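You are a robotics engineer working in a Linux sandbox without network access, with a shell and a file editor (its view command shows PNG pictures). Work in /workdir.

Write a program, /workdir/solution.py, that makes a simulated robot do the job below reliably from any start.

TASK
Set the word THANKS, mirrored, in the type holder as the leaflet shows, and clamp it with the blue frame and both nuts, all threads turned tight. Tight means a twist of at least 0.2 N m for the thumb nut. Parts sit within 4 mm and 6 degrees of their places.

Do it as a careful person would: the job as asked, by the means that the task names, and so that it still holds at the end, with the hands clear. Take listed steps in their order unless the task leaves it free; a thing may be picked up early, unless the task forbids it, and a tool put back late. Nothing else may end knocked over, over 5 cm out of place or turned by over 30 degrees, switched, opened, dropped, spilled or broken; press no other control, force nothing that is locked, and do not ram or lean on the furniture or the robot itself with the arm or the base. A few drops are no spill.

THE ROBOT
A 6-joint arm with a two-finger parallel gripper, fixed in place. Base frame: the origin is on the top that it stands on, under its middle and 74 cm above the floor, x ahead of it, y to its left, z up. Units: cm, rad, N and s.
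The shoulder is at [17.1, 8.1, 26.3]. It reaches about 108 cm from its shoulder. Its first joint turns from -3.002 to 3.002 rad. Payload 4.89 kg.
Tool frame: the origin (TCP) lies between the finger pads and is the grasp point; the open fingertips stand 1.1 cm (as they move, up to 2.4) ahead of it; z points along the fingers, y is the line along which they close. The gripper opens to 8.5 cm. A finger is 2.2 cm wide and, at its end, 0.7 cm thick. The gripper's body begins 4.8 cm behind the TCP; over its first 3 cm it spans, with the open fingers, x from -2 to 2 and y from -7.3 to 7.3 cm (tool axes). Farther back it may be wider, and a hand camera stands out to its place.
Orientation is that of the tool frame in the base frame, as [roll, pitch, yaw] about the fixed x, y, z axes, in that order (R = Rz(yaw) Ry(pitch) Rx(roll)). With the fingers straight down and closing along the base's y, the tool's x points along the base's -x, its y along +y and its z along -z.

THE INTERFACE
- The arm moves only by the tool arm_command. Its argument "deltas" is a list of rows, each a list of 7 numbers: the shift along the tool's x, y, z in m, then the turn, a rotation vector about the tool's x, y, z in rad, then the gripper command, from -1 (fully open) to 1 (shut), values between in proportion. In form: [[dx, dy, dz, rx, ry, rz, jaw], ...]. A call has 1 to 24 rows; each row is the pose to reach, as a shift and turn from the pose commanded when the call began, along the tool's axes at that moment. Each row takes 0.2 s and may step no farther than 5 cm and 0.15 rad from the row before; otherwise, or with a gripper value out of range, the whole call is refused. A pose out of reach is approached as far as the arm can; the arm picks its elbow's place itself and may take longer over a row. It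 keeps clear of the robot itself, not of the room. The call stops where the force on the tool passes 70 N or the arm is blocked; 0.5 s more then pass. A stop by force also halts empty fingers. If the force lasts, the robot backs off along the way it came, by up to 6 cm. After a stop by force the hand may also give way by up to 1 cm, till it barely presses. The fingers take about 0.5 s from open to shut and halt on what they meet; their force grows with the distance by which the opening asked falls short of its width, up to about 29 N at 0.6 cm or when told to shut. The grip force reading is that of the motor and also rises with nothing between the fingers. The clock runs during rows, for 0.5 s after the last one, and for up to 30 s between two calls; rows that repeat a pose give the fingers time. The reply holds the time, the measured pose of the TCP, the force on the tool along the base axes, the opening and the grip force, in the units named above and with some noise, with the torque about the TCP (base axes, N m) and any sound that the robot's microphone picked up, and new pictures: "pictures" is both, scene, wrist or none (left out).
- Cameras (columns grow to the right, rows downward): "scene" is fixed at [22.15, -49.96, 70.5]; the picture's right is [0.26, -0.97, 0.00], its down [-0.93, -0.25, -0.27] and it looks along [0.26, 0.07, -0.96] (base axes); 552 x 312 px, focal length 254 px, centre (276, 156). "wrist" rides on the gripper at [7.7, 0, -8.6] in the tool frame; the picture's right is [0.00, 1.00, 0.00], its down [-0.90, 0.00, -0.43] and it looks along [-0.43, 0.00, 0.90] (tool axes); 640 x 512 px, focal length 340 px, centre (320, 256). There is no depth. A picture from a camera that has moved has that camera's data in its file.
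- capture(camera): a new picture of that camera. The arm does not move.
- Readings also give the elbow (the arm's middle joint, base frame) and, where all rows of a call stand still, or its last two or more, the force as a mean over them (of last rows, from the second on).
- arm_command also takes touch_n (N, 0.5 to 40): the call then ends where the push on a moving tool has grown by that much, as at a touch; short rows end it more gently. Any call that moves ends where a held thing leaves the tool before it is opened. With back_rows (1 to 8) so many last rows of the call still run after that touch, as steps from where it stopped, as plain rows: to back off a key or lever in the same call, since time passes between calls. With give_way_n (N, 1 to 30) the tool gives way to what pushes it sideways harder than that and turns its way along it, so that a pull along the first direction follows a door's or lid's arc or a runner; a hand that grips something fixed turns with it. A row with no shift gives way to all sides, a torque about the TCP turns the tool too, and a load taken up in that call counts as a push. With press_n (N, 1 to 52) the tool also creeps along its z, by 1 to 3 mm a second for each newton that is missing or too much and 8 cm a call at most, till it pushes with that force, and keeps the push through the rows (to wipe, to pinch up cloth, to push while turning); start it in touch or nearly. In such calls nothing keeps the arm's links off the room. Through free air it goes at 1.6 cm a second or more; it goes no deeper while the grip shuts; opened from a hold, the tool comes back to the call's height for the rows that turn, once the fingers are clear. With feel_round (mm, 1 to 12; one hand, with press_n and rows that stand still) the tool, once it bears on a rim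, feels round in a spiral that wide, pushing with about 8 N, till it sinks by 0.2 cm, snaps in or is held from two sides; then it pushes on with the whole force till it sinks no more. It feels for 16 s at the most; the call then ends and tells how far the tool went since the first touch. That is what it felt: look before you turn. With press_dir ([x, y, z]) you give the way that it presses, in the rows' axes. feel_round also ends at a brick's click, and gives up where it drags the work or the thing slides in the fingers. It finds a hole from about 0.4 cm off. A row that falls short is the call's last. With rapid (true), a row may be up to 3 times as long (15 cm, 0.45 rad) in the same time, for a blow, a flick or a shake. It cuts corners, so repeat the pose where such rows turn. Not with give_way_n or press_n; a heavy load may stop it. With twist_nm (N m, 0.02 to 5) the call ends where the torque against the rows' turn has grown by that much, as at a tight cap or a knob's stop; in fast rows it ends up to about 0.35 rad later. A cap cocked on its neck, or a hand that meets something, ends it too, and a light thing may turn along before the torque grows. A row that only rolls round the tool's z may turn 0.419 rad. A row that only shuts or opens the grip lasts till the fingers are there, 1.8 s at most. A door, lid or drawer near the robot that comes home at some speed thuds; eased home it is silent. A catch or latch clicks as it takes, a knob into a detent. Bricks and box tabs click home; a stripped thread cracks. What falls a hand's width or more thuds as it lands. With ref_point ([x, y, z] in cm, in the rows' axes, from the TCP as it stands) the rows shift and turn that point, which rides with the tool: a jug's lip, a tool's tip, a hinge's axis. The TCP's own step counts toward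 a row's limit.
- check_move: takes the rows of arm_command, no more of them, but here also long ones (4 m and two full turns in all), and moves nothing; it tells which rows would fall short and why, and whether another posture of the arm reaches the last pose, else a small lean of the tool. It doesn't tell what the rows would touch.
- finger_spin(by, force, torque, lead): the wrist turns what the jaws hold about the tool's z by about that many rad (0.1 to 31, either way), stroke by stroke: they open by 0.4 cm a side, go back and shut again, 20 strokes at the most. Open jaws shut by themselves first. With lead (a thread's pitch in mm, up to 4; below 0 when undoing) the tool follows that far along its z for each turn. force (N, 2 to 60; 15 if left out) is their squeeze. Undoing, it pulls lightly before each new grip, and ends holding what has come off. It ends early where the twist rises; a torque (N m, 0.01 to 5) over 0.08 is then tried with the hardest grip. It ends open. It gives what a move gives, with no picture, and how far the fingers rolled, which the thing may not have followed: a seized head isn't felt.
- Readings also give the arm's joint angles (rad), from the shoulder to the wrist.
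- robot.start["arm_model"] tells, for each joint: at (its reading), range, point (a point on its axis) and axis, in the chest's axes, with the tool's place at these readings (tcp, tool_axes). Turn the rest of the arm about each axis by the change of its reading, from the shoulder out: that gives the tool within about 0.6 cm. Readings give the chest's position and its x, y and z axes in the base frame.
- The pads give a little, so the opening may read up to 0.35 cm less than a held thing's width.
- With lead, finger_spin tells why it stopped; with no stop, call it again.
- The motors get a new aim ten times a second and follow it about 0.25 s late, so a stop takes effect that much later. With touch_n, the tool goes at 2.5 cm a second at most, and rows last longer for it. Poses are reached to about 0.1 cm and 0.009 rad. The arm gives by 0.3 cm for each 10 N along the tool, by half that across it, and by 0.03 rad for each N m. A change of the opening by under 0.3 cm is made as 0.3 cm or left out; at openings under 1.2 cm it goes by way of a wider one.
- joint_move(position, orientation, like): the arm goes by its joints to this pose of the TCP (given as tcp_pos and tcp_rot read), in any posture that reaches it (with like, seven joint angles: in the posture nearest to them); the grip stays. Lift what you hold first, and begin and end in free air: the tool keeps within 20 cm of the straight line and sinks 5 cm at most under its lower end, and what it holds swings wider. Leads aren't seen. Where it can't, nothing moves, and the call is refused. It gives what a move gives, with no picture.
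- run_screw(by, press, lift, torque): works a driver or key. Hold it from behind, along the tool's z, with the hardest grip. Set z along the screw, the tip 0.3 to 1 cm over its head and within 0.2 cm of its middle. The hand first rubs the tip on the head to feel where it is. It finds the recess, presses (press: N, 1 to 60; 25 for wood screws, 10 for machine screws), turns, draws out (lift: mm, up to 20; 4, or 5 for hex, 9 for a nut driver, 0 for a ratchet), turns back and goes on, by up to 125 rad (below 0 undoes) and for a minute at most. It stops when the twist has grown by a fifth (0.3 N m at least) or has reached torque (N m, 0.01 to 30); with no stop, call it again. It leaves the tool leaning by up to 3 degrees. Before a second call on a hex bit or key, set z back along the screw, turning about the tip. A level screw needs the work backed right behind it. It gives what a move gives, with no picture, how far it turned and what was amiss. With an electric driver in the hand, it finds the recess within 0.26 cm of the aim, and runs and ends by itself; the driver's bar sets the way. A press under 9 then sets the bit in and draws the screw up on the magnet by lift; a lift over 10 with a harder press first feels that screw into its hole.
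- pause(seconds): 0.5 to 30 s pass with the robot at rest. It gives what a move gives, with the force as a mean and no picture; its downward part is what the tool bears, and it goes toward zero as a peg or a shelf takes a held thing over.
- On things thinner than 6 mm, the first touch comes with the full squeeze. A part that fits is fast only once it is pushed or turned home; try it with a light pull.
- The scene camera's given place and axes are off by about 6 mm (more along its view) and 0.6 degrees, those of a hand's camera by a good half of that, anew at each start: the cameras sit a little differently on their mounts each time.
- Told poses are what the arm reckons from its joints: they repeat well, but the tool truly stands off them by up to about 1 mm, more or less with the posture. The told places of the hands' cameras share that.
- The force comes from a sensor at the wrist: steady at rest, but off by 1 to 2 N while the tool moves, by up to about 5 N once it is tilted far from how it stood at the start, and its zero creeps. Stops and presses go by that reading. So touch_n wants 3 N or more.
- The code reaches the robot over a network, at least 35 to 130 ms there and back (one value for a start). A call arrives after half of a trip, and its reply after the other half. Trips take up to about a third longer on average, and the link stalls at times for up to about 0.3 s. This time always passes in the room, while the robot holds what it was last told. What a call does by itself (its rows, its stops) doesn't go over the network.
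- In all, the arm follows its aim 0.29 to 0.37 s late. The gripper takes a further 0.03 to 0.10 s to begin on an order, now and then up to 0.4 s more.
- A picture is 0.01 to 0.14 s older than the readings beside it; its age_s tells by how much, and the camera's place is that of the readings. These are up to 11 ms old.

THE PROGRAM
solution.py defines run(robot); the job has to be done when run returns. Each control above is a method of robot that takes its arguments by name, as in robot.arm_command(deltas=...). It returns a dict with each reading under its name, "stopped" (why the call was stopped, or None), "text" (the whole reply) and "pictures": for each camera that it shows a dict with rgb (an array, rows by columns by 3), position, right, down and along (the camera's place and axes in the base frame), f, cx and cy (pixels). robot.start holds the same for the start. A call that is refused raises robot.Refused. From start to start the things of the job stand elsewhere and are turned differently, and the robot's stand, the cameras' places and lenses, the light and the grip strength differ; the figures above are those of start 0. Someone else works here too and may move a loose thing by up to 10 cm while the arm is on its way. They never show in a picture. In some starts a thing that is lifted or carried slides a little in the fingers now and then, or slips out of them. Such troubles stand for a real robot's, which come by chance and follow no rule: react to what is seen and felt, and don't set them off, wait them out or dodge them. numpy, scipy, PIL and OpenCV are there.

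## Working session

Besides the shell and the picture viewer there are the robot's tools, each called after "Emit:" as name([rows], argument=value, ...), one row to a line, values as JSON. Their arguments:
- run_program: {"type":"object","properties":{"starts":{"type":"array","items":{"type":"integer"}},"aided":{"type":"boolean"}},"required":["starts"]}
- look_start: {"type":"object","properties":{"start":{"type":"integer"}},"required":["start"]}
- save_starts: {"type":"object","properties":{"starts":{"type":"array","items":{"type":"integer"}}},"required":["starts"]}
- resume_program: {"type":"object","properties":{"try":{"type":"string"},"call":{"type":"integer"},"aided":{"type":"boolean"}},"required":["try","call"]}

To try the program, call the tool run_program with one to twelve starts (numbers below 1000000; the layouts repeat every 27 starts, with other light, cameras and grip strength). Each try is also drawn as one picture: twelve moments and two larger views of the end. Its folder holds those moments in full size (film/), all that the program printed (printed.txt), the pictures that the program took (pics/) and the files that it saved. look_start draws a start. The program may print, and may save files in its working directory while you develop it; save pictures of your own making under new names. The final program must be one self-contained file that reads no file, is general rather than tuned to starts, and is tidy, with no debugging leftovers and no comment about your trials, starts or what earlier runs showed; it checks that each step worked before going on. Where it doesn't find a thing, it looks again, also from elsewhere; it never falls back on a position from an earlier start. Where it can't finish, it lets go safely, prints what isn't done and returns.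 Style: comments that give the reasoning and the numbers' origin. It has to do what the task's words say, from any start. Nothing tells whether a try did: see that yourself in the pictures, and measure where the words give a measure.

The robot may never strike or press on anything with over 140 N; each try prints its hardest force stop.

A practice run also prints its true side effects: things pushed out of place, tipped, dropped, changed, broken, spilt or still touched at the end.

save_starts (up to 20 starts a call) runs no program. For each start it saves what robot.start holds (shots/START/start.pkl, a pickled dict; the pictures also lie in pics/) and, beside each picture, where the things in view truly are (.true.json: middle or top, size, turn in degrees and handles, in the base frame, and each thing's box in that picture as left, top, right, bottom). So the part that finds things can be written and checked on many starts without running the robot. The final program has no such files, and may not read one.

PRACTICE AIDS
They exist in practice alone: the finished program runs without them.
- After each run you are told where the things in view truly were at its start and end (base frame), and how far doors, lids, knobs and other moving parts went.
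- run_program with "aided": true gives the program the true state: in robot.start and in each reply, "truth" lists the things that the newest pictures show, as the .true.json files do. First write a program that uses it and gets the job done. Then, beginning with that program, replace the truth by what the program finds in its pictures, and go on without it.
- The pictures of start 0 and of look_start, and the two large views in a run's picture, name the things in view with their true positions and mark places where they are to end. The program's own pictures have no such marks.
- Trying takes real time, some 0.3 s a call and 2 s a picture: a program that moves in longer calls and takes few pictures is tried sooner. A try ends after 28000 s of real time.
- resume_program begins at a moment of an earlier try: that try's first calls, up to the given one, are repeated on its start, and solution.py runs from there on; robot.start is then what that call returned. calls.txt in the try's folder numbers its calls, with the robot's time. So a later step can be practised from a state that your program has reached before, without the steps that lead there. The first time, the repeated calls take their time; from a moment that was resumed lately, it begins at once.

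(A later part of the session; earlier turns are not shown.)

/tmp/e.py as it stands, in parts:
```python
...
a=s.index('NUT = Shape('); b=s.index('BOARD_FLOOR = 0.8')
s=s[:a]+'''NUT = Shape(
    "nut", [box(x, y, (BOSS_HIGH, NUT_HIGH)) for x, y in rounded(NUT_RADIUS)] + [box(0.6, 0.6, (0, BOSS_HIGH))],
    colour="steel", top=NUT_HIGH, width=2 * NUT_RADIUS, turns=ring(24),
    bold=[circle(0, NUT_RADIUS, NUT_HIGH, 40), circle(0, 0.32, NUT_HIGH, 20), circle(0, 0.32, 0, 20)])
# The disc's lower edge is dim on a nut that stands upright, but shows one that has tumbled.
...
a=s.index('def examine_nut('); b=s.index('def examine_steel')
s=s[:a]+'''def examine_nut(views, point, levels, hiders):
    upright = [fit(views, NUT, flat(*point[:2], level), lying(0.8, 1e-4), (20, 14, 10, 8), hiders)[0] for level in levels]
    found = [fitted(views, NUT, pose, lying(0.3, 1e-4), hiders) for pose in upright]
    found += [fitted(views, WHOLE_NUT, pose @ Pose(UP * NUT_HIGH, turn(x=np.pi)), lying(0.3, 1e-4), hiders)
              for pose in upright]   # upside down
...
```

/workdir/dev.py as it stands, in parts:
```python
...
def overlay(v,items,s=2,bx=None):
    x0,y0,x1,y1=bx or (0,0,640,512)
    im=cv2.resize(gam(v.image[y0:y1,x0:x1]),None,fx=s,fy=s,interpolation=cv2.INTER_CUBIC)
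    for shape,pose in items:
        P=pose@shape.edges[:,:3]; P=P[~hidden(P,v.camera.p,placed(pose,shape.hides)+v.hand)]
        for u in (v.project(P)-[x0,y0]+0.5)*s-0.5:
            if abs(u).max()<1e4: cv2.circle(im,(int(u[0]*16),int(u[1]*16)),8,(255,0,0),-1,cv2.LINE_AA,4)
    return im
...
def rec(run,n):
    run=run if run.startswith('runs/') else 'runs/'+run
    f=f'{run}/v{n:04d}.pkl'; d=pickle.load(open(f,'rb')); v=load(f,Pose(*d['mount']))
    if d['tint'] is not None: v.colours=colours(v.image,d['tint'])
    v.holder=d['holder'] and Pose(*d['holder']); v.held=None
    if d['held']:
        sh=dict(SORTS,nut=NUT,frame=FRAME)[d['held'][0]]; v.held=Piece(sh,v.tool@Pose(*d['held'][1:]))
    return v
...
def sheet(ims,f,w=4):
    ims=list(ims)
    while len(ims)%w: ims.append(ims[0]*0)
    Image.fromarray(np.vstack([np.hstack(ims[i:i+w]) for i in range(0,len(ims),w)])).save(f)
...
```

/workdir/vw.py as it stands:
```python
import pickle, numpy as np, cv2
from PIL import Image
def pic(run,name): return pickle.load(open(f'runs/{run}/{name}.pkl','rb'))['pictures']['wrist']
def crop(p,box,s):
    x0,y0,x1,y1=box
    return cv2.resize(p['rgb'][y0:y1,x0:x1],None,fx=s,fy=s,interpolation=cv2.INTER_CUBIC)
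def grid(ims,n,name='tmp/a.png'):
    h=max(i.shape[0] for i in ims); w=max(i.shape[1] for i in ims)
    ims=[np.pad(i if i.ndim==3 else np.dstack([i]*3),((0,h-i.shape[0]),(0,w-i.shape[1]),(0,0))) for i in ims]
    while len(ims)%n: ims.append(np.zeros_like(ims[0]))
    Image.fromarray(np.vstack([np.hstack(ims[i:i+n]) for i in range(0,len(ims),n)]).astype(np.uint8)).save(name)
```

```bash
cd /workdir; cat src/i_job.py
```

```text
# ---------------------------------------------------------------- handling parts

HOVER = 4.3   # a carried part's underside on arriving: above the studs and the set letters


class Hand(Bench):
    """Taking parts up, seeing how they sit in the fingers, and putting them down."""
    midway = 0.0   # the tool's y at which the camera finds the middle between the pads
    expected = None

    def pick(self, piece, plan):
        shape, arm = piece.shape, self.arm
        arm.set_opening(plan.opening)
        self.go(above(plan.pose @ plan.grip.pose, LIFT))
        # A last look: it sharpens the aim, and the piece may have been moved meanwhile.
        views, hiders = [self.look()], self.hiders(piece.centre)
        pose, bold = fit(views, shape, plan.pose, lying(0.3, 0.08), (8, 6, 4, 3, 2), hiders)
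        note("hover", piece.name, round(bold, 2), round(edge_share(views, shape, pose, hiders), 2), plan.pose.step_to(pose))  #D
        if max(bold, edge_share(views, shape, pose, hiders)) < 0.5:
            self.miss(piece, "is no longer where it was seen")
        tool = pose @ plan.grip.pose
        self.move(above(tool, 2.5), 2.0)
        touched = self.move(tool, 0.6, touch_n=7)
        if not touched:
            arm.settle(tool)
            arm.set_opening(0)
        note("gripped", touched, arm.opening, plan.grip.width)  #D
        if touched or abs(arm.opening - plan.grip.width) > 0.3:
            arm.set_opening(plan.opening)
            self.move(above(tool, LIFT), 1.5)
            self.miss(piece, "could not be gripped")
        self.loose.remove(piece)
        self.held, self.grip = Piece(shape, (arm.tool.inv() @ pose).shifted([0, self.midway, 0])), plan.grip
        # Where its middle should be in the tool's frame, and within how much: parts slide downward, if at all.
        self.expected = self.held.centre, np.array([0.06, 1.0, 0.12])
        self.move(above(tool, LIFT), 1.2)

    def aim(self, pose):
        """The tool's pose that brings the held part to this one."""
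        return pose @ self.held.pose.inv()

    def let_go(self, lift=LIFT):
        """Open a little and draw back.  Returns the piece where it was left."""
        piece, self.held = self.held.carried_by(self.arm.tool), None
        self.arm.set_opening(self.arm.opening + 1.1)
        self.move(above(self.arm.tool, lift), 1.2)
        return piece

    def put_down(self, stop):
        self.go(above(self.aim(stop), LIFT))
        if not self.move(above(self.aim(stop), 0.5), 0.5, touch_n=4):
            self.move(self.aim(stop).shifted(-0.5 * UP), 0.12, touch_n=4)
        note("put down", stop.step_to(self.arm.tool @ self.held.pose))  #D
        piece = Piece(self.held.shape, stop, 1.0)
        if stop.tilt < 0.1:   # a fresh look tells which letter it is, or whether a nut is the right way up
            self.spots.append(Spot(2.0, piece.shape.colour, piece.centre))
        else:
            self.loose.append(piece)
        self.let_go()

    def put_aside(self):
        """Put the held piece down on a free place."""
        shape, room = self.held.shape, self.travel_room()
        # Straight up first: the piece may be in the holder, and deeper than it seems.
        self.move(self.arm.tool.shifted(UP * max(HOVER + 2.5 - (self.arm.tool @ self.held.centre)[2], 0)), 0.8)
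        rest = min(resting_poses(shape), key=lambda rest: slant(self.aim(rest)))
        stops = [place @ rest for place in self.free_places(shape)]
        stops = [stop for stop in stops if room.clearance(above(self.aim(stop), LIFT), self.arm.opening) > 0.3]
        if not stops:
            raise Trouble(f"there is no place to put the {shape.name} down")
        self.put_down(min(stops, key=lambda stop: norm(self.arm.tool.step_to(self.aim(stop)) * [1, 1, 1, 3, 3, 3])))

    def push_free(self, piece):
        """Shove a piece out of a corner, or off what it leans on."""
        stroke = plan_push(piece, self.solids(piece), self.table)
        note("push", piece, *[self.holder.inv() @ q for q in stroke or ()])  #D
        if stroke:
            self.arm.set_opening(0)
            self.go(above(stroke[0], LIFT))
            if not self.move(stroke[0], 0.6, touch_n=5):
                self.move(stroke[1], 0.3, touch_n=6)
            self.move(above(self.arm.tool, LIFT), 1.2)

    def fetch(self, shape, seat):
        """Take a part in a grip by which it can be set at `seat`, in the holder's frame.
        One that lies badly, or at the edge of reach, is first put down in a better place."""
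        for _ in range(7):
            piece = self.locate(shape)
            self.examine_round(piece)
            piece, plan = self.known(shape) or piece, None
            for margin in (WIDE_BERTH, 0.5):
                over_seat = Room(self.tall(margin))
                setting = [grip for grip in setting_grips(piece.shape) if all(
                    over_seat.clearance(above(self.holder @ seat @ grip.pose, d), grip.width) > 0.3 for d in (0, 4))]
                room = Room(self.solids(piece, margin))
                plan = plan or plan_grip(piece, setting, room, self.free_places(shape), self.crowding)
            if not plan:
                self.push_free(piece)
                self.miss(piece, "lay where the fingers could not grip it")
            note("plan", piece, "slant", round(np.degrees(slant(plan.pose @ plan.grip.pose))), plan.grip.width, plan.opening, plan.stop)  #D
            self.pick(piece, plan)
            if plan.stop:
                self.put_down(plan.stop)
            elif piece.shape is shape:
                return
            else:
                self.put_aside()
        raise Mishap(f"the {shape.name} did not come to stand well")

    def see_held(self, view):
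        """Measure the held part.  Flat pads leave it free only to slide and to pitch between them."""
        shape, tool = self.held.shape, view.tool
        spread, hiders = np.array([0.3, 0.1, 0.15, 0.02, 0.1, 0.02]), self.set_solids()

        def tried(step):
            about = tool @ Pose(self.held.centre)
            guess = about.nudged(step) @ about.inv() @ tool @ self.held.pose
            return Piece(shape, *fit([view], shape, guess, spread, (6, 4, 3, 2), hiders, tool.R))

        seen = tried(np.zeros(6))
        if seen.merit < 0.7:
            slides = itertools.product((-0.6, -0.3, 0, 0.3, 0.6), [0], (0, 0.4, 0.8), [0], (-0.2, 0, 0.2), [0])
            seen = best_of([seen] + [tried(np.array(step)) for step in slides])
        taken = tool @ self.grip.pose.inv()
        slid = taken.step_to(seen.pose)
        note("held", shape.name, round(seen.merit, 2), slid)  #D
        if seen.merit < 0.45 or norm(slid[:3]) > 0.8 or norm(slid[3:]) > deg(7):
            raise Mishap(f"the {shape.name} has shifted in the fingers")
        if shape is not FRAME and norm(slid[3:]) < deg(2.5):   # on a small part, this much is noise
            seen = Piece(shape, *fit([view], shape, Pose(seen.pose.p, taken.R), spread * [1, 1, 1, 1e-3, 1e-3, 1e-3],
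                                     (4, 3, 2), hiders, tool.R))
        self.held = seen.carried_by(tool.inv())
        if shape is not FRAME:
            # One picture tells a small part's distance only within 0.25; what is expected settles the rest.
            (centre, doubt), ray = self.expected, (self.held.centre - self.mount.p) / norm(self.held.centre - self.mount.p)
            along = (centre - self.held.centre) @ (ray / doubt ** 2) / (ray @ (ray / doubt ** 2) + 0.25 ** -2)
            self.held = self.held.carried_by(Pose(along * ray))
            note("  in hand", self.held.centre - centre, round(along, 2))  #D
        self.midway += 0.25 * (self.held.centre[1] - self.midway)
        if isinstance(shape, Sort) and (seen.pose.inv() @ tool @ [0, 0, 1.5])[0] - 1.1 < -shape.half:
            raise Mishap(f"the fingers stand out beside the {shape.name}")

    def check_spacer(self, near):
        """Of the black spacer in the fingers, the camera sees two sharp edges, and only
        against the bare table: the near one of its foot and the far one of its top.  They
        tell whether it sits as it was taken."""
        room = self.travel_room()

        def bare(tool):   # the strip of the table that is seen behind the spacer
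            behind = min(self.table_room[self.map.cell(tool @ [x, 0, 7.5])] for x in (-2, -4, -6, -8))
            return min(behind, 2) + min(room.clearance(tool, self.arm.opening), 0.5) - 0.02 * norm(tool.p - near.p)

        self.go(max((near.shifted([x, y, 0]) for x in range(-12, 13, 3) for y in range(-12, 13, 3)), key=bare))
        view = self.look()
        piece = self.held.carried_by(view.tool)
        side = np.sign((piece.pose.inv() @ view.camera.p)[0]) * (piece.shape.half - 0.04)   # less the bevel
        misses = []
        for x, z in ((side, 0.04), (-side, piece.shape.top - 0.04)):
            edge = np.array([[x, y, z, 0, 1, 0] for y in np.linspace(-0.7, 0.7, 9)])
            match = Match(view, Shape("edge", [], bold=[edge]), piece.pose, 8)
            misses.append(np.median(match.miss) if match.weight.sum() > 4 else 99)
        note("spacer", np.array(misses))  #D
        # A pixel is 0.04 cm; a pixel more between the edges is 2 degrees of pitch.
        if max(np.abs(misses)) > 3 or abs(misses[0] - misses[1]) > 2:
            raise Mishap("the spacer has shifted in the fingers")

    def see_holder(self, view, more=()):
        """Measure the holder in the same picture; it is loose and may have been shifted."""
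        hiders = self.set_solids() + list(more)
        if self.held:
            hiders += self.held.carried_by(view.tool).solids
        shape = FRAMED if any(piece.shape is FRAME for piece in self.set) else HOLDER
        pose, met = fit([view], shape, self.holder, lying(0.3, 0.02), (8, 6, 4, 3, 2), hiders)
        note("holder", round(met, 2), self.holder.step_to(pose)[[0, 1, 5]] * [1, 1, 57.3])  #D
        self.holder_sure = met > 0.45
        if not self.holder_sure:
            raise Mishap("the holder is no longer where it was seen")
        self.holder = pose


# ---------------------------------------------------------------- the job

PITCH = 1.0    # mm, the studs' M6 thread
SNUG = 0.08    # N m, the most that finger_spin gives with its light grip
TIGHT = 0.22   # the 0.2 N m asked for, and the reading's noise
AMPLE = 0.28   # not much beyond this, the pads slip on the nut


class Job(Hand):
    """The steps of the leaflet."""

    def at(self, x, z, y=0.0):
        """The tool's pose that brings the held part to this place in the holder's frame."""
        return self.aim(self.holder @ Pose([x, y, z]))

    def where(self):
        """The held part's place in the holder's frame."""
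        return (self.holder.inv() @ self.arm.tool @ self.held.pose).p

    def line_up(self, x, z, see_part=True):
        """Bring the held part over its place, by pictures that show it together with the holder."""
        for _ in range(4):
            if self.move(self.at(x, z), 0.6, touch_n=5):
                self.move(self.at(x, HOVER), 1.0)
                raise Mishap(f"the {self.held.name} met something above its place")
            view = self.look()
            if see_part:
                self.see_held(view)
            self.see_holder(view)
            if norm(self.where() - [x, 0, z]) < 0.2:
                break
        self.arm.settle(self.at(x, z))

    def lower(self, x, y, seat, rim):
        """Go down till the part bears on something, and tell whether that is its seat.  If
        it stands on the rim instead, that shows how deep it sits in the fingers."""
        self.move(self.at(x, seat - 0.4, y), 0.1, touch_n=4)
        note("lowered", self.where() - [x, y, seat], self.arm.reply["force"])  #D
        height = self.where()[2]
        if height < seat + 0.43:   # a part that has slid in the fingers bears early; the rim is 0.6 higher at least
            return True
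        if abs(height - rim) < 0.4:
            self.held = self.held.carried_by(Pose([0, 0, height - rim - 0.05]))   # it eases off by 0.05
            self.expected = self.held.centre, np.array([0.3, 1.0, 0.04])
        self.move(self.at(x, rim + 0.4, y), 0.4)
        return False

    def close_up(self, x, z):
        """Slide the held part towards the S till the row is tight, which it should be at x."""
        for push in (3, 5):
            self.move(self.at(x - 0.3, z), 0.05, touch_n=push)
            note("closed up", self.where() - [x, 0, z], self.arm.reply["force"])  #D
            if self.where()[0] < x + 0.12:
                break

    def leave(self, place):
        """Let the held part go and see that it has stayed at its place."""
        piece = self.let_go(3.5)
        view = self.look()
        self.see_holder(view, piece.solids)
        pose, met = fit([view], piece.shape, self.holder @ place, lying(0.2, 0.02), (6, 4, 3, 2), self.set_solids())
        off = (self.holder @ place).step_to(pose)
        note("left", piece.name, round(met, 2), off)  #D
        if met < 0.4 or norm(off[:2]) > 0.4:
            self.spots.append(Spot(1.0, piece.shape.colour, piece.centre))
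            self.miss(piece, "does not sit in its place")
        self.set.append(Piece(piece.shape, self.holder.inv() @ pose))

    def set_sort(self, sort):
        """The pocket is 0.2 longer than the row.  Each letter goes down beside its place and
        is slid up to the others, so that all of this play is left for the spacer."""
        x = ROW_X[sort.name]
        self.fetch(sort, Pose([x, 0, POCKET_FLOOR]))
        is_letter = bool(sort.face)
        if not is_letter:
            self.check_spacer(self.at(x, HOVER))
        self.go(self.at(x + 0.5, HOVER))
        self.line_up(x + 0.5, HOVER, is_letter)
        for y in (0, 0.05, -0.05, 0.1, -0.1):   # the pocket is 0.1 wider than the foot
            self.line_up(x + 0.4, PLATE_TOP + 0.3, is_letter)
            down_at = x + 0.4
            if not is_letter:   # feel for the T, and go down along its flank
                self.close_up(x, PLATE_TOP + 0.2)
                down_at = self.where()[0] + 0.05
            self.arm.settle(self.at(down_at, PLATE_TOP + 0.2, y))
            if self.lower(down_at, y, POCKET_FLOOR, PLATE_TOP):
                if is_letter:
                    self.close_up(x, self.where()[2] + 0.04)
                return self.leave(Pose([self.where()[0], 0, POCKET_FLOOR]))
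        self.move(self.at(x + 0.4, HOVER), 1.0)
        raise Mishap(f"the {sort.name} did not go into the pocket")

    def set_frame(self):
        """The window has 0.06 of play round the letters; if it catches, try a little aside."""
        self.fetch(FRAME, Pose([0, 0, FRAME_SEAT]))
        self.go(self.at(0, HOVER + 0.3))
        self.line_up(0, HOVER + 0.3)
        for x, y in ((0, 0), (0, 0.06), (0, -0.06), (0.07, 0), (-0.07, 0)):
            self.line_up(0, 3.65)
            self.arm.settle(self.at(x, 3.65, y))
            if self.lower(x, y, FRAME_SEAT, STUD_TOP):
                return self.leave(Pose([0, 0, FRAME_SEAT]))
        self.move(self.at(0, HOVER + 0.3), 1.0)
        raise Mishap("the frame did not go over the letters")

    def run_down(self, gap):
        """Spin the nut between the fingers till it meets the frame, about `gap` below it."""
        self.held, lowest = None, self.arm.tool.p[2] - gap - 0.15
        for _ in range(4):
            self.arm.spin(31.0, SNUG, PITCH)
            note("spin", self.arm.tool.p, self.arm.reply["text"][-90:].replace("\n", "; "))  #D
            if self.arm.reply["stopped"] or self.arm.tool.p[2] < lowest:
                break

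    def twist(self):
        """Turn the nut between the fingers with the full grip, and tell the highest twist that it
        stood.  Slipping pads hold best in brisk strokes and as they pass a flat of its rim; the
        flats are 0.52 rad apart, so strokes of 0.41 rad end at all points of one in turn."""
        arm, twists = self.arm, []
        arm.wait()
        zero = arm.reply["moment"][2]
        arm.set_opening(0)
        while len(twists) < 6 and max(twists, default=0) < AMPLE:
            arm.send([arm.tool.nudged([0, 0, 0, 0, 0, 0.41])])
            twists.append(arm.reply["moment"][2] - zero)
        note("twist", np.array(twists + [0] * (len(twists) == 6)), arm.reply["gripper_force"])  #D
        arm.set_opening(NUT.width + 1.3)
        return max(twists)

    def set_nut(self, x):
        self.fetch(NUT, Pose([x, 0, NUT_SEAT]))
        self.go(self.at(x, HOVER))
        self.line_up(x, HOVER)
        self.line_up(x, STUD_TOP + 0.3)
        touched, first = self.move(self.at(x, NUT_START - 0.4), 0.1, touch_n=4), self.where()[2]
        if touched and first > NUT_START + 0.2:   # the stud's point leads the nut only from 0.1 off
            self.arm.wait(6, press_n=8, feel_round=3)
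        note("lowered", round(first - NUT_START, 2), self.where() - [x, 0, NUT_START], self.arm.reply["force"])  #D
        if not touched or self.where()[2] > max(NUT_START + 0.35, first - 0.4):
            raise Mishap("the nut did not go on its stud")
        self.set.append(Piece(NUT, Pose([x, 0, NUT_SEAT])))
        self.run_down(NUT_START - NUT_SEAT)
        self.move(above(self.arm.tool, 4.0), 1.2)

    def tighten(self, x):
        """See whether a nut is down on the frame, turn it on, and tell whether it is tight."""
        room, place = self.travel_room(), self.holder @ Pose([x, 0, NUT_SEAT])
        grips = [grip for grip in setting_grips(NUT) if room.clearance(above(place @ grip.pose, 4), 4) > 0.5]
        if not grips:
            raise Trouble("the fingers cannot get at a nut")
        self.arm.set_opening(NUT.width + 1.3)
        self.go(above(place @ grips[0].pose, 4))
        view = self.look()
        self.see_holder(view)
        place = self.holder @ Pose([x, 0, NUT_SEAT])
        pose, met = fit([view], NUT, place, [0.05, 0.05, 0.4, 1e-4, 1e-4, 1e-4], (10, 8, 6, 4, 3, 2))
        note("nut", round(met, 2), place.step_to(pose))  #D
        if met < 0.5:
            raise Mishap("a nut is not seen on its stud")
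        # The last joint starts far enough back for all strokes.
        tool = tool_from_wrist(pose @ grips[0].pose.p, [0, 0, -1.2])
        self.go(above(tool, 4))
        if self.move(tool, 0.6, touch_n=7):
            self.move(above(tool, 4), 1.2)
            raise Mishap("the fingers met something beside a nut")
        self.arm.settle(tool)
        gap = pose.p[2] - NUT_SEAT
        tight = gap < 0.25 and self.twist() > TIGHT
        if not tight:
            self.run_down(gap)
        self.move(above(self.arm.tool, 4.0), 1.2)
        return tight

    def tighten_both(self):
        slack = STUDS
        for _ in range(4):
            slack = [(name, x) for name, x in slack if not self.tighten(x)]
        if slack:
            raise Trouble(f"the nut by the {slack[0][0]} was not felt to be tight")

    def attempt(self, step, *arguments):
        """Do a step; after a mishap, put things in order and begin it anew."""
        for _ in range(10):
            try:
                if self.held:
                    self.put_aside()
                if self.holder and not self.holder_sure:
                    self.survey_again()
                return step(*arguments)
            except Mishap as mishap:
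                print(f"Trying again: {mishap}.")
                last = mishap
        raise Trouble(last)

    def withdraw(self):
        """Leave nothing in the fingers, and take the hand up and away."""
        try:
            if self.held:
                self.put_aside()
        except Trouble:
            if self.held:
                self.arm.line(self.arm.tool.at_height(0), 0.3, touch_n=4)
                self.let_go()
        if self.holder:
            self.look_at(self.holder.p, 1, 20)


def run(robot):
    job = Job(robot)
    steps = [("finding the parts", job.take_stock)]
    steps += [(f"setting the {name}", job.set_sort, SORTS[name]) for name in ROW]
    steps += [("laying the frame on", job.set_frame)]
    steps += [(f"screwing on the nut by the {name}", job.set_nut, x) for name, x in STUDS]
    steps += [("tightening the nuts", job.tighten_both)]
    try:
        while steps:
            note("STEP", steps[0][0], job.arm.reply["t"])  #D
            job.attempt(*steps[0][1:])
            steps.pop(0)
        print("THANKS is set and clamped, and both nuts are tight.")
    except (Trouble, robot.Refused) as trouble:
        print(f"Stopped, because {trouble}.  Not done: {', '.join(step[0] for step in steps)}.")
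    try:
        job.withdraw()
    except (Trouble, robot.Refused) as trouble:
        print(f"The hand could not be taken away, because {trouble}.")
```

```bash
cd /workdir; cat rec.py inj.py dev.py ed.py show.py; ls tmp
```

```text
# ---- development recorder
import pickle as _pk
_R=[None]
def _fmt(a):
    if isinstance(a,Piece): return '%s@%s m%.2f'%(a.name,_fmt(a.pose),a.merit)
    if isinstance(a,Pose): return '(%.1f,%.1f,%.2f y%.0f t%.0f)'%(*a.p,np.degrees(a.yaw),np.degrees(a.tilt))
    if isinstance(a,np.ndarray):
        if a.shape==(6,): a=a*[1,1,1,57.3,57.3,57.3]
        return '['+' '.join('%.2f'%x for x in a)+']'
    return str(a)
_log=open('notes.txt','w')
def note(*a):
    _log.write('%d '%_R[0].n+' '.join(_fmt(x) for x in a)+'\n'); _log.flush()
_print=print
def print(*a):
    note('PRINT',*a); _print(*a)
class _Rec:
    def __init__(s,r): s.r=r; s.n=0; s.start=r.start; s.Refused=r.Refused
    def __getattr__(s,name):
        f=getattr(s.r,name)
        def g(**kw):
            if s.n>2000: raise RuntimeError('watchdog')
            out=f(**kw); s.n+=1
            for k in out:
                if k.startswith('out of reach'): note('SHORT',out[k],out['tcp_pos'])
            if out.get('stopped') and 'as was asked' not in out['stopped']: note('STOPPED',out['stopped'],out.get('tcp_pos'),out.get('opening'))
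            if out.get('pictures') and 'tcp_pos' in out:
                d=dict(out); j=_J[0]; d['mount']=(j.mount.p,j.mount.R); d['tint']=j.table_tint
                d['holder']=j.holder and (j.holder.p,j.holder.R); d['held']=j.held and (j.held.name,j.held.pose.p,j.held.pose.R)
                P=lambda q:q and (q.p,q.R); L=lambda ps:[(q.name,getattr(q.shape,'half',0),q.pose.p,q.pose.R) for q in ps]
                d['state']=dict(loose=L(j.loose),set=L(j.set),board=P(j.board),leaflet=P(j.leaflet),frame_rest=P(j.frame_rest))
                _pk.dump(d,open(f'v{s.n:04d}.pkl','wb'))
            return out
        return g
_J=[None]; _run=run; _init=Job.__init__
def _i(self,robot): _init(self,robot); _J[0]=self
Job.__init__=_i
def run(robot):
    _R[0]=_Rec(robot)
    try: _run(_R[0])
    except Exception:
        import traceback; note('CRASH',traceback.format_exc()); raise

# ---- practice only: let carried pieces fall near the holder
_go=Bench.go; _dropped=set(); _lot=[None]; P_DROP=0.75; FAR=11
def _dropping(self,target):
    if _lot[0] is None and self.holder: _lot[0]=np.random.default_rng(int(abs(self.holder.p[0]*1000+self.holder.p[1]*77)))
    import inspect
    caller=inspect.stack()[1].function
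    tag=self.held and (self.held.name,len(self.set))
    if self.held and caller in ('set_sort','set_frame','set_nut') and tag not in _dropped:
        _dropped.add(tag)
        if _lot[0].random()<P_DROP:
            d=_lot[0].uniform(0,FAR); a=_lot[0].uniform(0,6.3)
            way=sweep(self.arm.tool,target,0.5)
            near=[p for p in way if norm(p.p-target.p)<=d+0.5]
            via=near[0] if self.held.name!='spacer' else target.shifted([0.4*d*np.cos(a),0.4*d*np.sin(a),0])
            _go(self,via)
            note('X DROP',self.held.name,(self.holder.inv()@self.arm.tool@self.held.pose).p)
            self.arm.set_opening(self.arm.opening+1.0); self.arm.line(self.arm.tool.shifted(UP*1.5)); self.arm.set_opening(0)
            self.move(self.arm.tool.shifted(UP*0.2),1)
    _go(self,target)
Bench.go=_dropping
"""offline helpers"""
import glob, pickle, os, sys, time
from PIL import Image
from vw import grid
src=''.join(open(f).read() for f in sorted(glob.glob('/workdir/src/*.py')))
note=lambda *a:None
exec(compile(src,'solution_all','exec'))
def load(f,mount=None):
    d=pickle.load(open(f,'rb'))
    tool=Pose(d['tcp_pos'],Rotation.from_euler('xyz',d['tcp_rot']).as_matrix())
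    v=View(d['pictures']['wrist'],tool,d['opening'],mount or TOLD_MOUNT); v.d=d; v.name=f
    return v
def gam(a): return (255*(np.clip(a,0,255)/255.)**0.75).astype(np.uint8)
def overlay(v,items,s=2,bx=None):
    x0,y0,x1,y1=bx or (0,0,640,512)
    im=cv2.resize(gam(v.image[y0:y1,x0:x1]),None,fx=s,fy=s,interpolation=cv2.INTER_CUBIC)
    for shape,pose in items:
        P=pose@shape.edges[:,:3]; P=P[~hidden(P,v.camera.p,placed(pose,shape.hides)+v.hand)]
        for u in (v.project(P)-[x0,y0]+0.5)*s-0.5:
            if abs(u).max()<1e4: cv2.circle(im,(int(u[0]*16),int(u[1]*16)),8,(255,0,0),-1,cv2.LINE_AA,4)
    return im
def around(v,p,h=50):
    u=np.clip(v.project(p).astype(int),h,[640-h,512-h]); return (u[0]-h,u[1]-h,u[0]+h,u[1]+h)
def truths(run):
    T={}
    for f in sorted(glob.glob(run+'/v*_s*.pkl')):
        for t in pickle.load(open(f,'rb'))['truth']:
            T[t['name'] if 'nut' not in t['name'] else ('nut',round(t['centre'][0]/3),round(t['centre'][1]/3))]=t
    return T
def tpose(t):
    n=t['name']; p=flat(*t['centre'][:2],t['foot_top_z'][0],deg(t['yaw']))
    if n=='type holder': return p@Pose([0,-5.25,0])
    if n=='type board': return p@flat(0,0,0,np.pi/2)
    if n=='leaflet': return p@Pose([0,-9.65,0])
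    return p
RUNS=[f'runs/008_start{s}' for s in (2,5,9,10,11,13,14,18,22,23,26)]
def mount_of(run): return Pose(*pickle.load(open(run+'/mount.pk','rb')))
def closeups(run):
    m=mount_of(run); tt=table_tint([load(f) for f in sorted(glob.glob(run+'/v*_s?.pkl'))]); out={}
    for f in sorted(glob.glob(run+'/v*_p*.pkl')):
        tag=f.split('_p')[-1][:-5]; v=load(f,m); v.colours=colours(v.image,tt); out.setdefault(tag,[]).append(v)
    for tag,V in out.items():
        t=[t for t in V[-1].d['truth'] if t['name'].split()[-1]==tag]
        if t: yield tag,V,min(t,key=lambda t:norm(np.array(t['centre'])-V[-1].tool.p))
def rec(run,n):
    run=run if run.startswith('runs/') else 'runs/'+run
    f=f'{run}/v{n:04d}.pkl'; d=pickle.load(open(f,'rb')); v=load(f,Pose(*d['mount']))
    if d['tint'] is not None: v.colours=colours(v.image,d['tint'])
    v.holder=d['holder'] and Pose(*d['holder']); v.held=None
    if d['held']:
        sh=dict(SORTS,nut=NUT,frame=FRAME)[d['held'][0]]; v.held=Piece(sh,v.tool@Pose(*d['held'][1:]))
    return v
class _FakeRobot:
    def __init__(s,d): s.start=d
def bench_of(run):
    """A bench as after take_stock's map, from a run's first views."""
    run=run if run.startswith('runs/') else 'runs/'+run
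    n=[int(l.split()[0]) for l in open(run+'/notes.txt') if ' calibrated ' in l][-1]
    fs=sorted(glob.glob(run+'/v*.pkl')); later=[f for f in fs if int(f[-8:-4])>n][0]; d=pickle.load(open(later,'rb'))
    b=Job(_FakeRobot(d)); b.mount=Pose(*d['mount']); b.table_tint=d['tint']; b.holder=Pose(*d['holder'])
    views=[load(f,b.mount) for f in fs if int(f[-8:-4])<=n]
    for v in views: v.colours=colours(v.image,b.table_tint)
    top=b.find_scenery(views); fr=b.find(top,FRAME,FRAME_LOOKS,0,FRAME_LAID)
    b.frame_rest,b.loose,b.lowest=fr.at_height(0),[Piece(FRAME,fr,1.0)],TRAVEL
    b.draw_map(top); b.views=views
    return b
def state_bench(run,n):
    """A bench with the state recorded with view n."""
    run=run if run.startswith('runs/') else 'runs/'+run
    d=pickle.load(open(f'{run}/v{n:04d}.pkl','rb')); st=d['state']; P=lambda q:q and Pose(*q)
    b=Job(_FakeRobot(d)); b.mount=Pose(*d['mount']); b.table_tint=d['tint']; b.holder=P(d['holder'])
    b.board,b.leaflet,b.frame_rest,b.lowest=P(st['board']),P(st['leaflet']),P(st['frame_rest']),TRAVEL
    def sh(name,half): return min(BLANKS.values(),key=lambda s:abs(s.half-half)) if name=='letter' else dict(SORTS,nut=NUT,frame=FRAME)[name]
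    b.loose,b.set=[[Piece(sh(a,h),Pose(p,R),0.8) for a,h,p,R in st[k]] for k in ('loose','set')]
    first=[rec(run,int(f[-8:-4])) for f in sorted(glob.glob(run+'/v*.pkl'))[:7]]
    for v in first: v.remount(b.mount); v.colours=colours(v.image,b.table_tint)
    top=TopView(first); b.map=top
    t=top.table()
    if t.shape==(2,2): b.table=t
    else: b.on_table=t
    b.table_room=top.depth_in(top.share("green", 0) > 0.4); b.floor_room=top.depth_in(b.floor(top) > 0.4)
    return b
def views_of(run,lo,hi):
    run=run if run.startswith('runs/') else 'runs/'+run
    return [rec(run,n) for n in sorted(int(f[-8:-4]) for f in glob.glob(run+'/v*.pkl')) if lo<=n<=hi]
def fm(p): return '%s@(%.1f,%.1f,%.2f y%.0f t%.0f) m%.2f'%(p.name,*p.pose.p,np.degrees(p.pose.yaw),np.degrees(p.pose.tilt),p.merit)
def sheet(ims,f,w=4):
    ims=list(ims)
    while len(ims)%w: ims.append(ims[0]*0)
    Image.fromarray(np.vstack([np.hstack(ims[i:i+w]) for i in range(0,len(ims),w)])).save(f)
def parts_im(v,c,bx,s=2):
    m=v.parts[c][bx[1]:bx[3],bx[0]:bx[2]]; im=np.dstack([(m>0)*255,(m==0)*120+(m>0)*255,(m==0)*120]).astype(np.uint8)
    return cv2.resize(im,None,fx=s,fy=s,interpolation=cv2.INTER_NEAREST)
def edit(f,*pairs):
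    f='/workdir/src/'+f; s=open(f).read()
    for a,b in pairs:
        assert s.count(a)==1,(f,a,s.count(a))
        s=s.replace(a,b)
    open(f,'w').write(s)
"""compact summary of a run's notes"""
import sys,re,glob
for run in sorted(sum([glob.glob('/workdir/runs/'+a) for a in sys.argv[1].split(',')],[])):
    L=[l.rstrip() for l in open(run+'/notes.txt')]
    pat=sys.argv[2] if len(sys.argv)>2 else 'PRINT|STOPPED|CRASH|Error|File '
    print('==',run.split('/')[-1],L[-1].split()[0],'calls')
    for l in L:
        if re.search(pat,l): print('  ',l[:190])
a.png
a1.png
a1.py
a2.png
a2.py
a3.py
a4.png
a4.py
a5.png
a5.py
a6.py
a7.py
a8.py
a9.py
b.png
b1.py
b2.py
c.png
cal13.npy
d1.py
d2.py
d3.py
e1.py
e2.py
e3.py
e4.py
e5.py
e6.py
e7.py
h1.py
junk.txt
m0.png
m1.png
m2.png
m_006_start13.npy
m_007_start24.npy
n1.py
o.png
o2.png
p1.py
p2.py
p3.py
p4.py
q1.py
r1.py
s0.png
s1.py
s2.py
s3.py
s4.py
t1.py
tilt10.pk
tilt11.pk
tilt13.pk
tilt14.pk
tilt18.pk
tilt22.pk
tiltt5.pk
tiltt9.pk
v1.py
v10.py
v11.py
v12.py
v2.py
v3.py
v4.py
v5.py
v6.py
v7.py
v8.py
v9.py
w1.py
w2.py
w3.py
```

```bash
cd /workdir; python3 show.py '027_start20' 'PRINT|STOPPED|CRASH|SHORT|plan|X DROP|STEP' | tail -70; grep -n "body" runs/027_start20/calls.txt | head -5
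```

```text
== 027_start20 582 calls
   0 STEP finding the parts 0.0
   24 STEP setting the S 55.6
   42 plan S@(36.8,-86.5,0.80 y18 t0) m0.80 slant 0 2.2 3.9000000000000004 None
   54 X DROP S [-11.05 0.18 4.71]
   59 PRINT Trying again: the S slipped out of the fingers.
   76 plan letter@(31.2,-79.5,0.81 y-131 t92) m0.82 slant 47 2.2 3.9000000000000004 (41.2,-60.4,0.00 y-90 t0)
   99 plan S@(41.2,-60.5,-0.00 y91 t0) m0.84 slant 0 2.2 3.9000000000000004 None
   134 STEP setting the K 276.5
   139 plan K@(30.4,-87.4,0.80 y20 t0) m0.80 slant 0 2.2 3.9000000000000004 None
   151 X DROP K [-8.60 1.78 4.66]
   156 PRINT Trying again: the K slipped out of the fingers.
   168 plan K@(32.2,-71.1,1.40 y85 t0) m0.80 slant 0 2.2 3.9000000000000004 None
   203 STEP setting the N 393.3
   216 plan N@(44.5,-74.1,-0.00 y24 t0) m0.84 slant 0 2.2 3.9000000000000004 None
   228 X DROP N [-2.61 -0.81 4.37]
   233 PRINT Trying again: the N slipped out of the fingers.
   328 plan letter@(31.2,-59.6,3.25 y92 t178) m0.70 slant 38 2.1 3.8 (41.2,-60.4,1.60 y0 t103)
   345 plan letter@(41.2,-60.4,1.60 y0 t103) m1.00 slant 43 2.1 3.8 (24.0,-44.8,0.00 y180 t0)
   369 plan N@(24.1,-44.9,-0.00 y-0 t0) m0.85 slant 0 2.2 3.9000000000000004 None
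   405 STEP setting the A 889.6
   405 plan A@(49.6,-80.1,-0.00 y-93 t0) m0.86 slant 0 2.2 3.9000000000000004 None
   418 X DROP A [-5.65 -3.90 4.49]
   423 PRINT Trying again: the A slipped out of the fingers.
   449 plan letter@(41.7,-66.2,2.48 y-120 t179) m0.82 slant 37 1.9 3.5999999999999996 (40.8,-58.0,1.60 y180 t103)
   468 plan letter@(40.8,-58.0,1.60 y180 t103) m1.00 slant 43 1.9 3.5999999999999996 (23.6,-44.8,0.00 y0 t0)
   492 plan A@(23.5,-44.8,-0.00 y-180 t0) m0.84 slant 0 2.2 3.9000000000000004 None
   527 STEP setting the H 1127.0
   527 plan H@(49.7,-92.4,-0.00 y-101 t0) m0.85 slant 37 2.2 3.9000000000000004 (23.6,-44.8,0.00 y-90 t0)
   541 SHORT row 3 (row 3: the arm would meet the robot's body; short by 0.3 cm and 0.0 rad) [23.5, -43.43, 4.12]
   541 PRINT Trying again: the arm could not reach a pose.
   545 SHORT row 3 (row 3: the arm would meet the robot's body; short by 0.3 cm and 0.0 rad) [23.6, -43.38, 4.15]
   545 PRINT Trying again: the arm could not reach a pose.
   549 SHORT row 3 (row 3: the arm would meet the robot's body; short by 0.4 cm and 0.0 rad) [23.6, -43.37, 4.03]
   549 PRINT Trying again: the arm could not reach a pose.
   553 SHORT row 3 (row 3: the arm would meet the robot's body; short by 0.3 cm and 0.0 rad) [23.6, -43.39, 4.01]
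   553 PRINT Trying again: the arm could not reach a pose.
   557 SHORT row 3 (row 3: the arm would meet the robot's body; short by 0.3 cm and 0.0 rad) [23.59, -43.38, 4.13]
   557 PRINT Trying again: the arm could not reach a pose.
   561 SHORT row 3 (row 3: the arm would meet the robot's body; short by 0.3 cm and 0.0 rad) [23.61, -43.35, 4.06]
   561 PRINT Trying again: the arm could not reach a pose.
   565 SHORT row 4 (row 4: the arm would meet the robot's body; short by 0.4 cm and 0.0 rad) [23.57, -43.39, 4.04]
   565 PRINT Trying again: the arm could not reach a pose.
   569 SHORT row 3 (row 3: the arm would meet the robot's body; short by 0.3 cm and 0.0 rad) [23.53, -43.32, 4.05]
   569 PRINT Trying again: the arm could not reach a pose.
   573 SHORT row 3 (row 3: the arm would meet the robot's body; short by 0.4 cm and 0.0 rad) [23.58, -43.38, 4.1]
   573 PRINT Trying again: the arm could not reach a pose.
   577 SHORT row 4 (row 4: the arm would meet the robot's body; short by 0.4 cm and 0.0 rad) [23.58, -43.38, 4.17]
   577 PRINT Trying again: the arm could not reach a pose.
   577 PRINT Stopped, because the arm could not reach a pose.  Not done: setting the H, setting the T, setting the spacer, laying the frame on, screwing on the nut by the S, screwing on the nut
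   581 SHORT row 3 (row 3: the arm would meet the robot's body; short by 0.3 cm and 0.0 rad) [23.59, -43.42, 4.0]
   582 SHORT row 2 (row 2: the arm would meet the robot's body; short by 0.6 cm and 0.0 rad) [23.58, -43.42, 3.99]
   582 PRINT The hand could not be taken away, because the arm could not reach a pose.
```

```bash
cd /workdir; python3 show.py '027_start21' '.' | tail -32; python3 show.py '027_start25' '.' | sed -n '/X DROP frame/,$p' | head -60
```

```text
   708 put down [-0.01 0.02 -0.02 0.26 0.06 0.05]
   710 plan spacer@(44.8,-22.8,1.60 y45 t103) m1.00 slant 58 1.2 2.9 (34.8,-65.6,0.00 y0 t0)
   713 hover spacer 0.8 0.8 [-0.00 0.06 0.25 0.00 -0.41 0.10]
   720 gripped False 1.2 1.2
   726 put down [0.09 -0.04 0.24 0.03 -0.15 -0.12]
   735 examined steel 2.0 spacer@(34.9,-65.6,0.00 y0 t0) m0.80
   735 plan spacer@(34.9,-65.6,0.00 y0 t0) m0.80 slant 0 2.2 3.9000000000000004 None
   738 hover spacer 0.68 0.68 [-0.03 0.00 -0.00 0.00 -0.00 -0.22]
   745 gripped False 2.2 2.2
   748 spacer [-0.58 -1.27]
   751 holder 0.86 [-0.03 -0.02 0.17]
   757 holder 0.83 [-0.00 0.00 -0.08]
   763 closed up [0.07 0.00 0.06] [-0.1, 0.5, -0.5]
   769 lowered [0.05 -0.02 0.01] [-0.4, 0.1, 0.6]
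   772 holder 0.86 [-0.02 0.00 -0.03]
   772 left spacer 0.75 [0.06 0.04 0.00 0.00 -0.00 -0.32]
   772 STEP laying the frame on 1454.6
   772 plan frame@(32.8,-32.5,1.20 y10 t0) m1.00 slant 0 4.0 5.7 None
   775 hover frame 0.84 0.84 [-0.07 -0.03 -0.00 0.00 -0.00 0.06]
   782 gripped False 4.0 4.0
   785 X DROP frame [1.38 -0.36 4.74]
   790 PRINT Trying again: the frame slipped out of the fingers.
   804 examined blue 0.08 frame@(28.4,-54.3,2.21 y89 t45) m0.55
   819 find leaflet 0.98 0.53 (5.2,-66.6,0.00 y88 t0)
   819 find board 0.96 0.83 (30.4,-80.4,-0.00 y180 t0)
   819 find holder 0.68 0.59 (27.0,-55.5,-0.00 y88 t0)
   831 examined blue 1.0 frame@(28.4,-54.2,2.19 y89 t45) m0.56
   846 find leaflet 0.98 0.58 (5.2,-66.4,0.00 y88 t0)
   846 find board 0.98 0.91 (30.4,-80.4,-0.00 y0 t0)
   846 find holder 0.75 0.67 (26.9,-55.5,0.00 y88 t0)
   859 examined blue 1.0 frame@(28.4,-54.3,2.17 y89 t45) m0.54
   859 PRINT Stopped, because the frame was not found.  Not done: laying the frame on, screwing on the nut by the S, screwing on the nut by the spacer, tightening the nuts.
   776 X DROP frame [0.49 4.27 4.76]
   781 PRINT Trying again: the frame slipped out of the fingers.
   788 examined blue 0.08 frame@(33.7,-50.6,1.66 y178 t15) m0.86
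   796 examined brass 0.34 letter@(33.5,-44.0,4.62 y-2 t153) m0.26
   796 plan frame@(33.7,-50.6,1.66 y178 t15) m0.86 slant 15 0.86 2.56 (36.5,-29.3,1.20 y-159 t0)
   799 hover frame 0.89 0.81 [-0.02 0.01 0.00 0.00 -0.00 0.01]
   806 gripped False 0.84 0.86
   811 put down [-0.01 -0.03 -0.01 -0.01 0.09 0.15]
   820 examined blue 2.0 frame@(36.5,-29.2,1.15 y22 t0) m0.90
   820 plan frame@(36.5,-29.2,1.15 y22 t0) m0.90 slant 0 4.0 5.7 None
   823 hover frame 0.93 0.88 [-0.01 -0.00 0.00 -0.00 0.00 0.00]
   830 gripped False 4.0 4.0
   834 held frame 0.77 [0.05 -0.01 -0.27 0.82 -3.05 0.08]
   834 holder 0.77 [0.06 0.04 0.11]
   836 held frame 0.87 [0.04 -0.01 -0.29 2.07 -3.03 0.08]
   836 holder 0.9 [0.21 -0.05 -0.13]
   838 held frame 0.86 [0.03 -0.01 -0.31 3.03 -2.85 0.17]
   838 holder 0.81 [0.01 -0.02 0.13]
   844 held frame 0.82 [0.05 -0.01 -0.27 2.19 -3.17 0.06]
   844 holder 0.83 [-0.01 0.01 -0.09]
   854 lowered [-0.11 -0.01 1.79] [-1.7, 0.0, -0.6]
   857 held frame 0.86 [0.02 -0.00 -0.32 2.54 -2.81 0.16]
   857 holder 0.8 [0.00 0.02 -0.06]
   867 lowered [0.02 -0.04 1.81] [1.6, 0.3, 0.6]
   870 held frame 0.86 [0.02 -0.00 -0.32 2.55 -2.82 0.16]
   870 holder 0.7 [0.01 0.00 0.04]
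   880 lowered [0.05 -0.00 1.83] [1.4, 0.3, 0.8]
   883 held frame 0.85 [0.04 -0.01 -0.30 2.57 -3.01 0.12]
   883 holder 0.75 [-0.01 -0.01 -0.06]
   893 lowered [-0.05 0.09 1.84] [1.7, 0.0, 0.7]
   896 held frame 0.84 [0.04 -0.01 -0.29 2.21 -3.08 0.09]
   896 holder 0.75 [-0.01 0.01 0.01]
   906 lowered [0.04 0.03 1.83] [1.3, -0.9, 0.5]
   908 PRINT Trying again: the frame did not go over the letters.
   910 STOPPED stopped in row 22: the held thing left the tool; the commanded pose is now the measured one [34.56, -35.95, 8.85] 0.0
   912 PRINT Trying again: the frame slipped out of the fingers.
   924 examined blue 0.08 frame@(38.1,-35.8,0.40 y129 t2) m0.64
   938 find leaflet 0.98 0.59 (11.7,-60.8,0.00 y96 t0)
   938 find board 0.97 0.83 (35.5,-80.4,-0.00 y180 t0)
   938 find holder 0.86 0.77 (33.1,-54.8,0.00 y-2 t0)
   944 examined blue 1.0 frame@(38.0,-35.9,0.32 y129 t2) m0.70
   944 plan frame@(38.0,-35.9,0.32 y129 t2) m0.70 slant 2 4.0 5.7 None
   947 hover frame 0.95 0.84 [-0.04 -0.04 0.00 -0.00 -0.00 -0.04]
   954 gripped False 4.0 4.0
   958 held frame 0.88 [-0.03 -0.00 -0.04 1.59 0.04 -0.03]
   958 holder 0.71 [-0.05 0.02 -0.20]
   964 held frame 0.78 [0.01 -0.01 0.02 1.47 -0.46 -0.16]
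   964 holder 0.81 [0.29 -0.05 0.21]
   966 held frame 0.74 [0.01 -0.01 0.07 0.87 -0.86 -0.28]
   966 holder 0.69 [-0.01 0.01 -0.04]
   976 lowered [0.03 -0.04 1.93] [0.3, -0.1, 0.9]
   979 held frame 0.73 [0.07 -0.03 0.11 0.80 -1.15 -0.29]
   979 holder 0.77 [0.01 -0.00 0.08]
   981 held frame 0.85 [-0.03 0.00 -0.04 1.88 0.01 -0.05]
   981 holder 0.81 [-0.01 0.01 0.01]
   991 lowered [0.03 0.00 1.80] [1.3, -0.1, 0.8]
   994 held frame 0.87 [-0.04 0.00 -0.05 2.86 0.04 -0.02]
   994 holder 0.69 [-0.03 0.01 -0.13]
   1004 lowered [-0.01 0.00 1.79] [1.6, 0.3, 1.6]
   1007 held frame 0.8 [-0.00 -0.00 0.00 2.54 -0.16 -0.10]
```

```bash
cd /workdir; cat > tmp/f1.py <<'EOF'
import sys; sys.path.insert(0,'/workdir')
from dev import *
ims=[]
for n in (844,857,981,1007):
    v=rec('027_start25',n)
    ims.append(overlay(v,[] ,s=1))
sheet(ims,'tmp/a.png',2)
EOF
python3 tmp/f1.py; python3 show.py '027_start25' 'left|closed|lowered|STEP' | head -50; ls runs/027_start25 | grep -v pkl
```

```text
== 027_start25 1520 calls
   0 STEP finding the parts 0.0
   24 STEP setting the S 55.6
   179 lowered [0.03 0.02 -0.00] [0.7, 1.5, 0.9]
   181 closed up [-0.01 -0.03 -0.05] [1.2, 2.0, -1.2]
   184 left S 0.97 [0.01 -0.04 -0.00 -0.00 0.00 0.10]
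   184 STEP setting the K 389.7
   214 lowered [-0.02 0.02 -0.01] [1.1, 2.0, 1.0]
   216 closed up [-0.00 0.00 -0.01] [2.1, 1.6, -0.8]
   219 left K 0.94 [-0.04 -0.01 -0.00 -0.00 0.00 -0.29]
   219 STEP setting the N 440.9
   278 lowered [0.02 -0.00 0.02] [1.2, 1.4, 0.4]
   280 closed up [-0.00 0.02 -0.03] [2.4, 1.7, -0.2]
   283 left N 0.93 [0.01 0.02 -0.00 0.00 0.00 -0.09]
   283 STEP setting the A 546.8
   341 lowered [-0.01 -0.02 0.01] [1.6, 0.9, 1.0]
   343 closed up [0.04 0.01 -0.06] [2.0, 1.6, 0.7]
   346 left A 0.97 [-0.01 0.02 -0.00 0.00 0.00 0.12]
   346 STEP setting the H 656.3
   540 lowered [0.03 0.02 -0.02] [1.9, 0.0, 0.3]
   542 closed up [0.05 0.01 -0.02] [2.3, 0.1, -0.1]
   545 left H 0.87 [-0.19 0.03 -0.00 0.00 0.00 0.00]
   545 STEP setting the T 1110.1
   673 lowered [-0.07 0.00 0.01] [1.7, 0.4, -0.3]
   675 closed up [0.06 -0.03 -0.06] [2.2, 0.1, -0.5]
   678 left T 0.96 [-0.01 -0.03 -0.00 -0.00 0.00 0.25]
   678 STEP setting the spacer 1344.8
   743 closed up [0.04 0.01 0.03] [2.5, 0.1, -0.9]
   749 lowered [-0.05 0.01 -0.07] [1.7, 0.1, -0.1]
   752 left spacer 0.67 [-0.07 -0.03 0.00 -0.00 0.00 -0.15]
   752 STEP laying the frame on 1475.7
   854 lowered [-0.11 -0.01 1.79] [-1.7, 0.0, -0.6]
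   867 lowered [0.02 -0.04 1.81] [1.6, 0.3, 0.6]
   880 lowered [0.05 -0.00 1.83] [1.4, 0.3, 0.8]
   893 lowered [-0.05 0.09 1.84] [1.7, 0.0, 0.7]
   906 lowered [0.04 0.03 1.83] [1.3, -0.9, 0.5]
   910 STOPPED stopped in row 22: the held thing left the tool; the commanded pose is now the measured one [34.56, -35.95, 8.85] 0.0
   976 lowered [0.03 -0.04 1.93] [0.3, -0.1, 0.9]
   991 lowered [0.03 0.00 1.80] [1.3, -0.1, 0.8]
   1004 lowered [-0.01 0.00 1.79] [1.6, 0.3, 1.6]
   1017 lowered [-0.04 0.06 1.83] [1.3, -0.4, 0.8]
   1030 lowered [0.05 -0.01 1.82] [1.6, -0.6, 0.8]
   1059 STOPPED stopped in row 7: the held thing left the tool; the commanded pose is now the measured one [36.58, -46.54, 7.44] 0.0
   1133 lowered [-0.03 0.01 1.78] [1.5, -0.6, 1.1]
   1146 lowered [0.04 -0.03 1.80] [0.9, 0.3, -0.2]
   1159 lowered [-0.09 -0.05 1.87] [1.3, -0.5, 0.1]
   1172 lowered [-0.02 0.01 1.79] [1.3, 0.7, 0.1]
   1185 lowered [-0.01 0.00 1.80] [1.8, 0.2, 0.5]
   1232 lowered [-0.02 -0.09 1.79] [1.6, -0.5, 0.2]
   1245 lowered [0.04 -0.08 1.75] [1.4, 0.2, -0.3]
calls.txt
film
film.png
notes.txt
pics
printed.txt
solution.py
```

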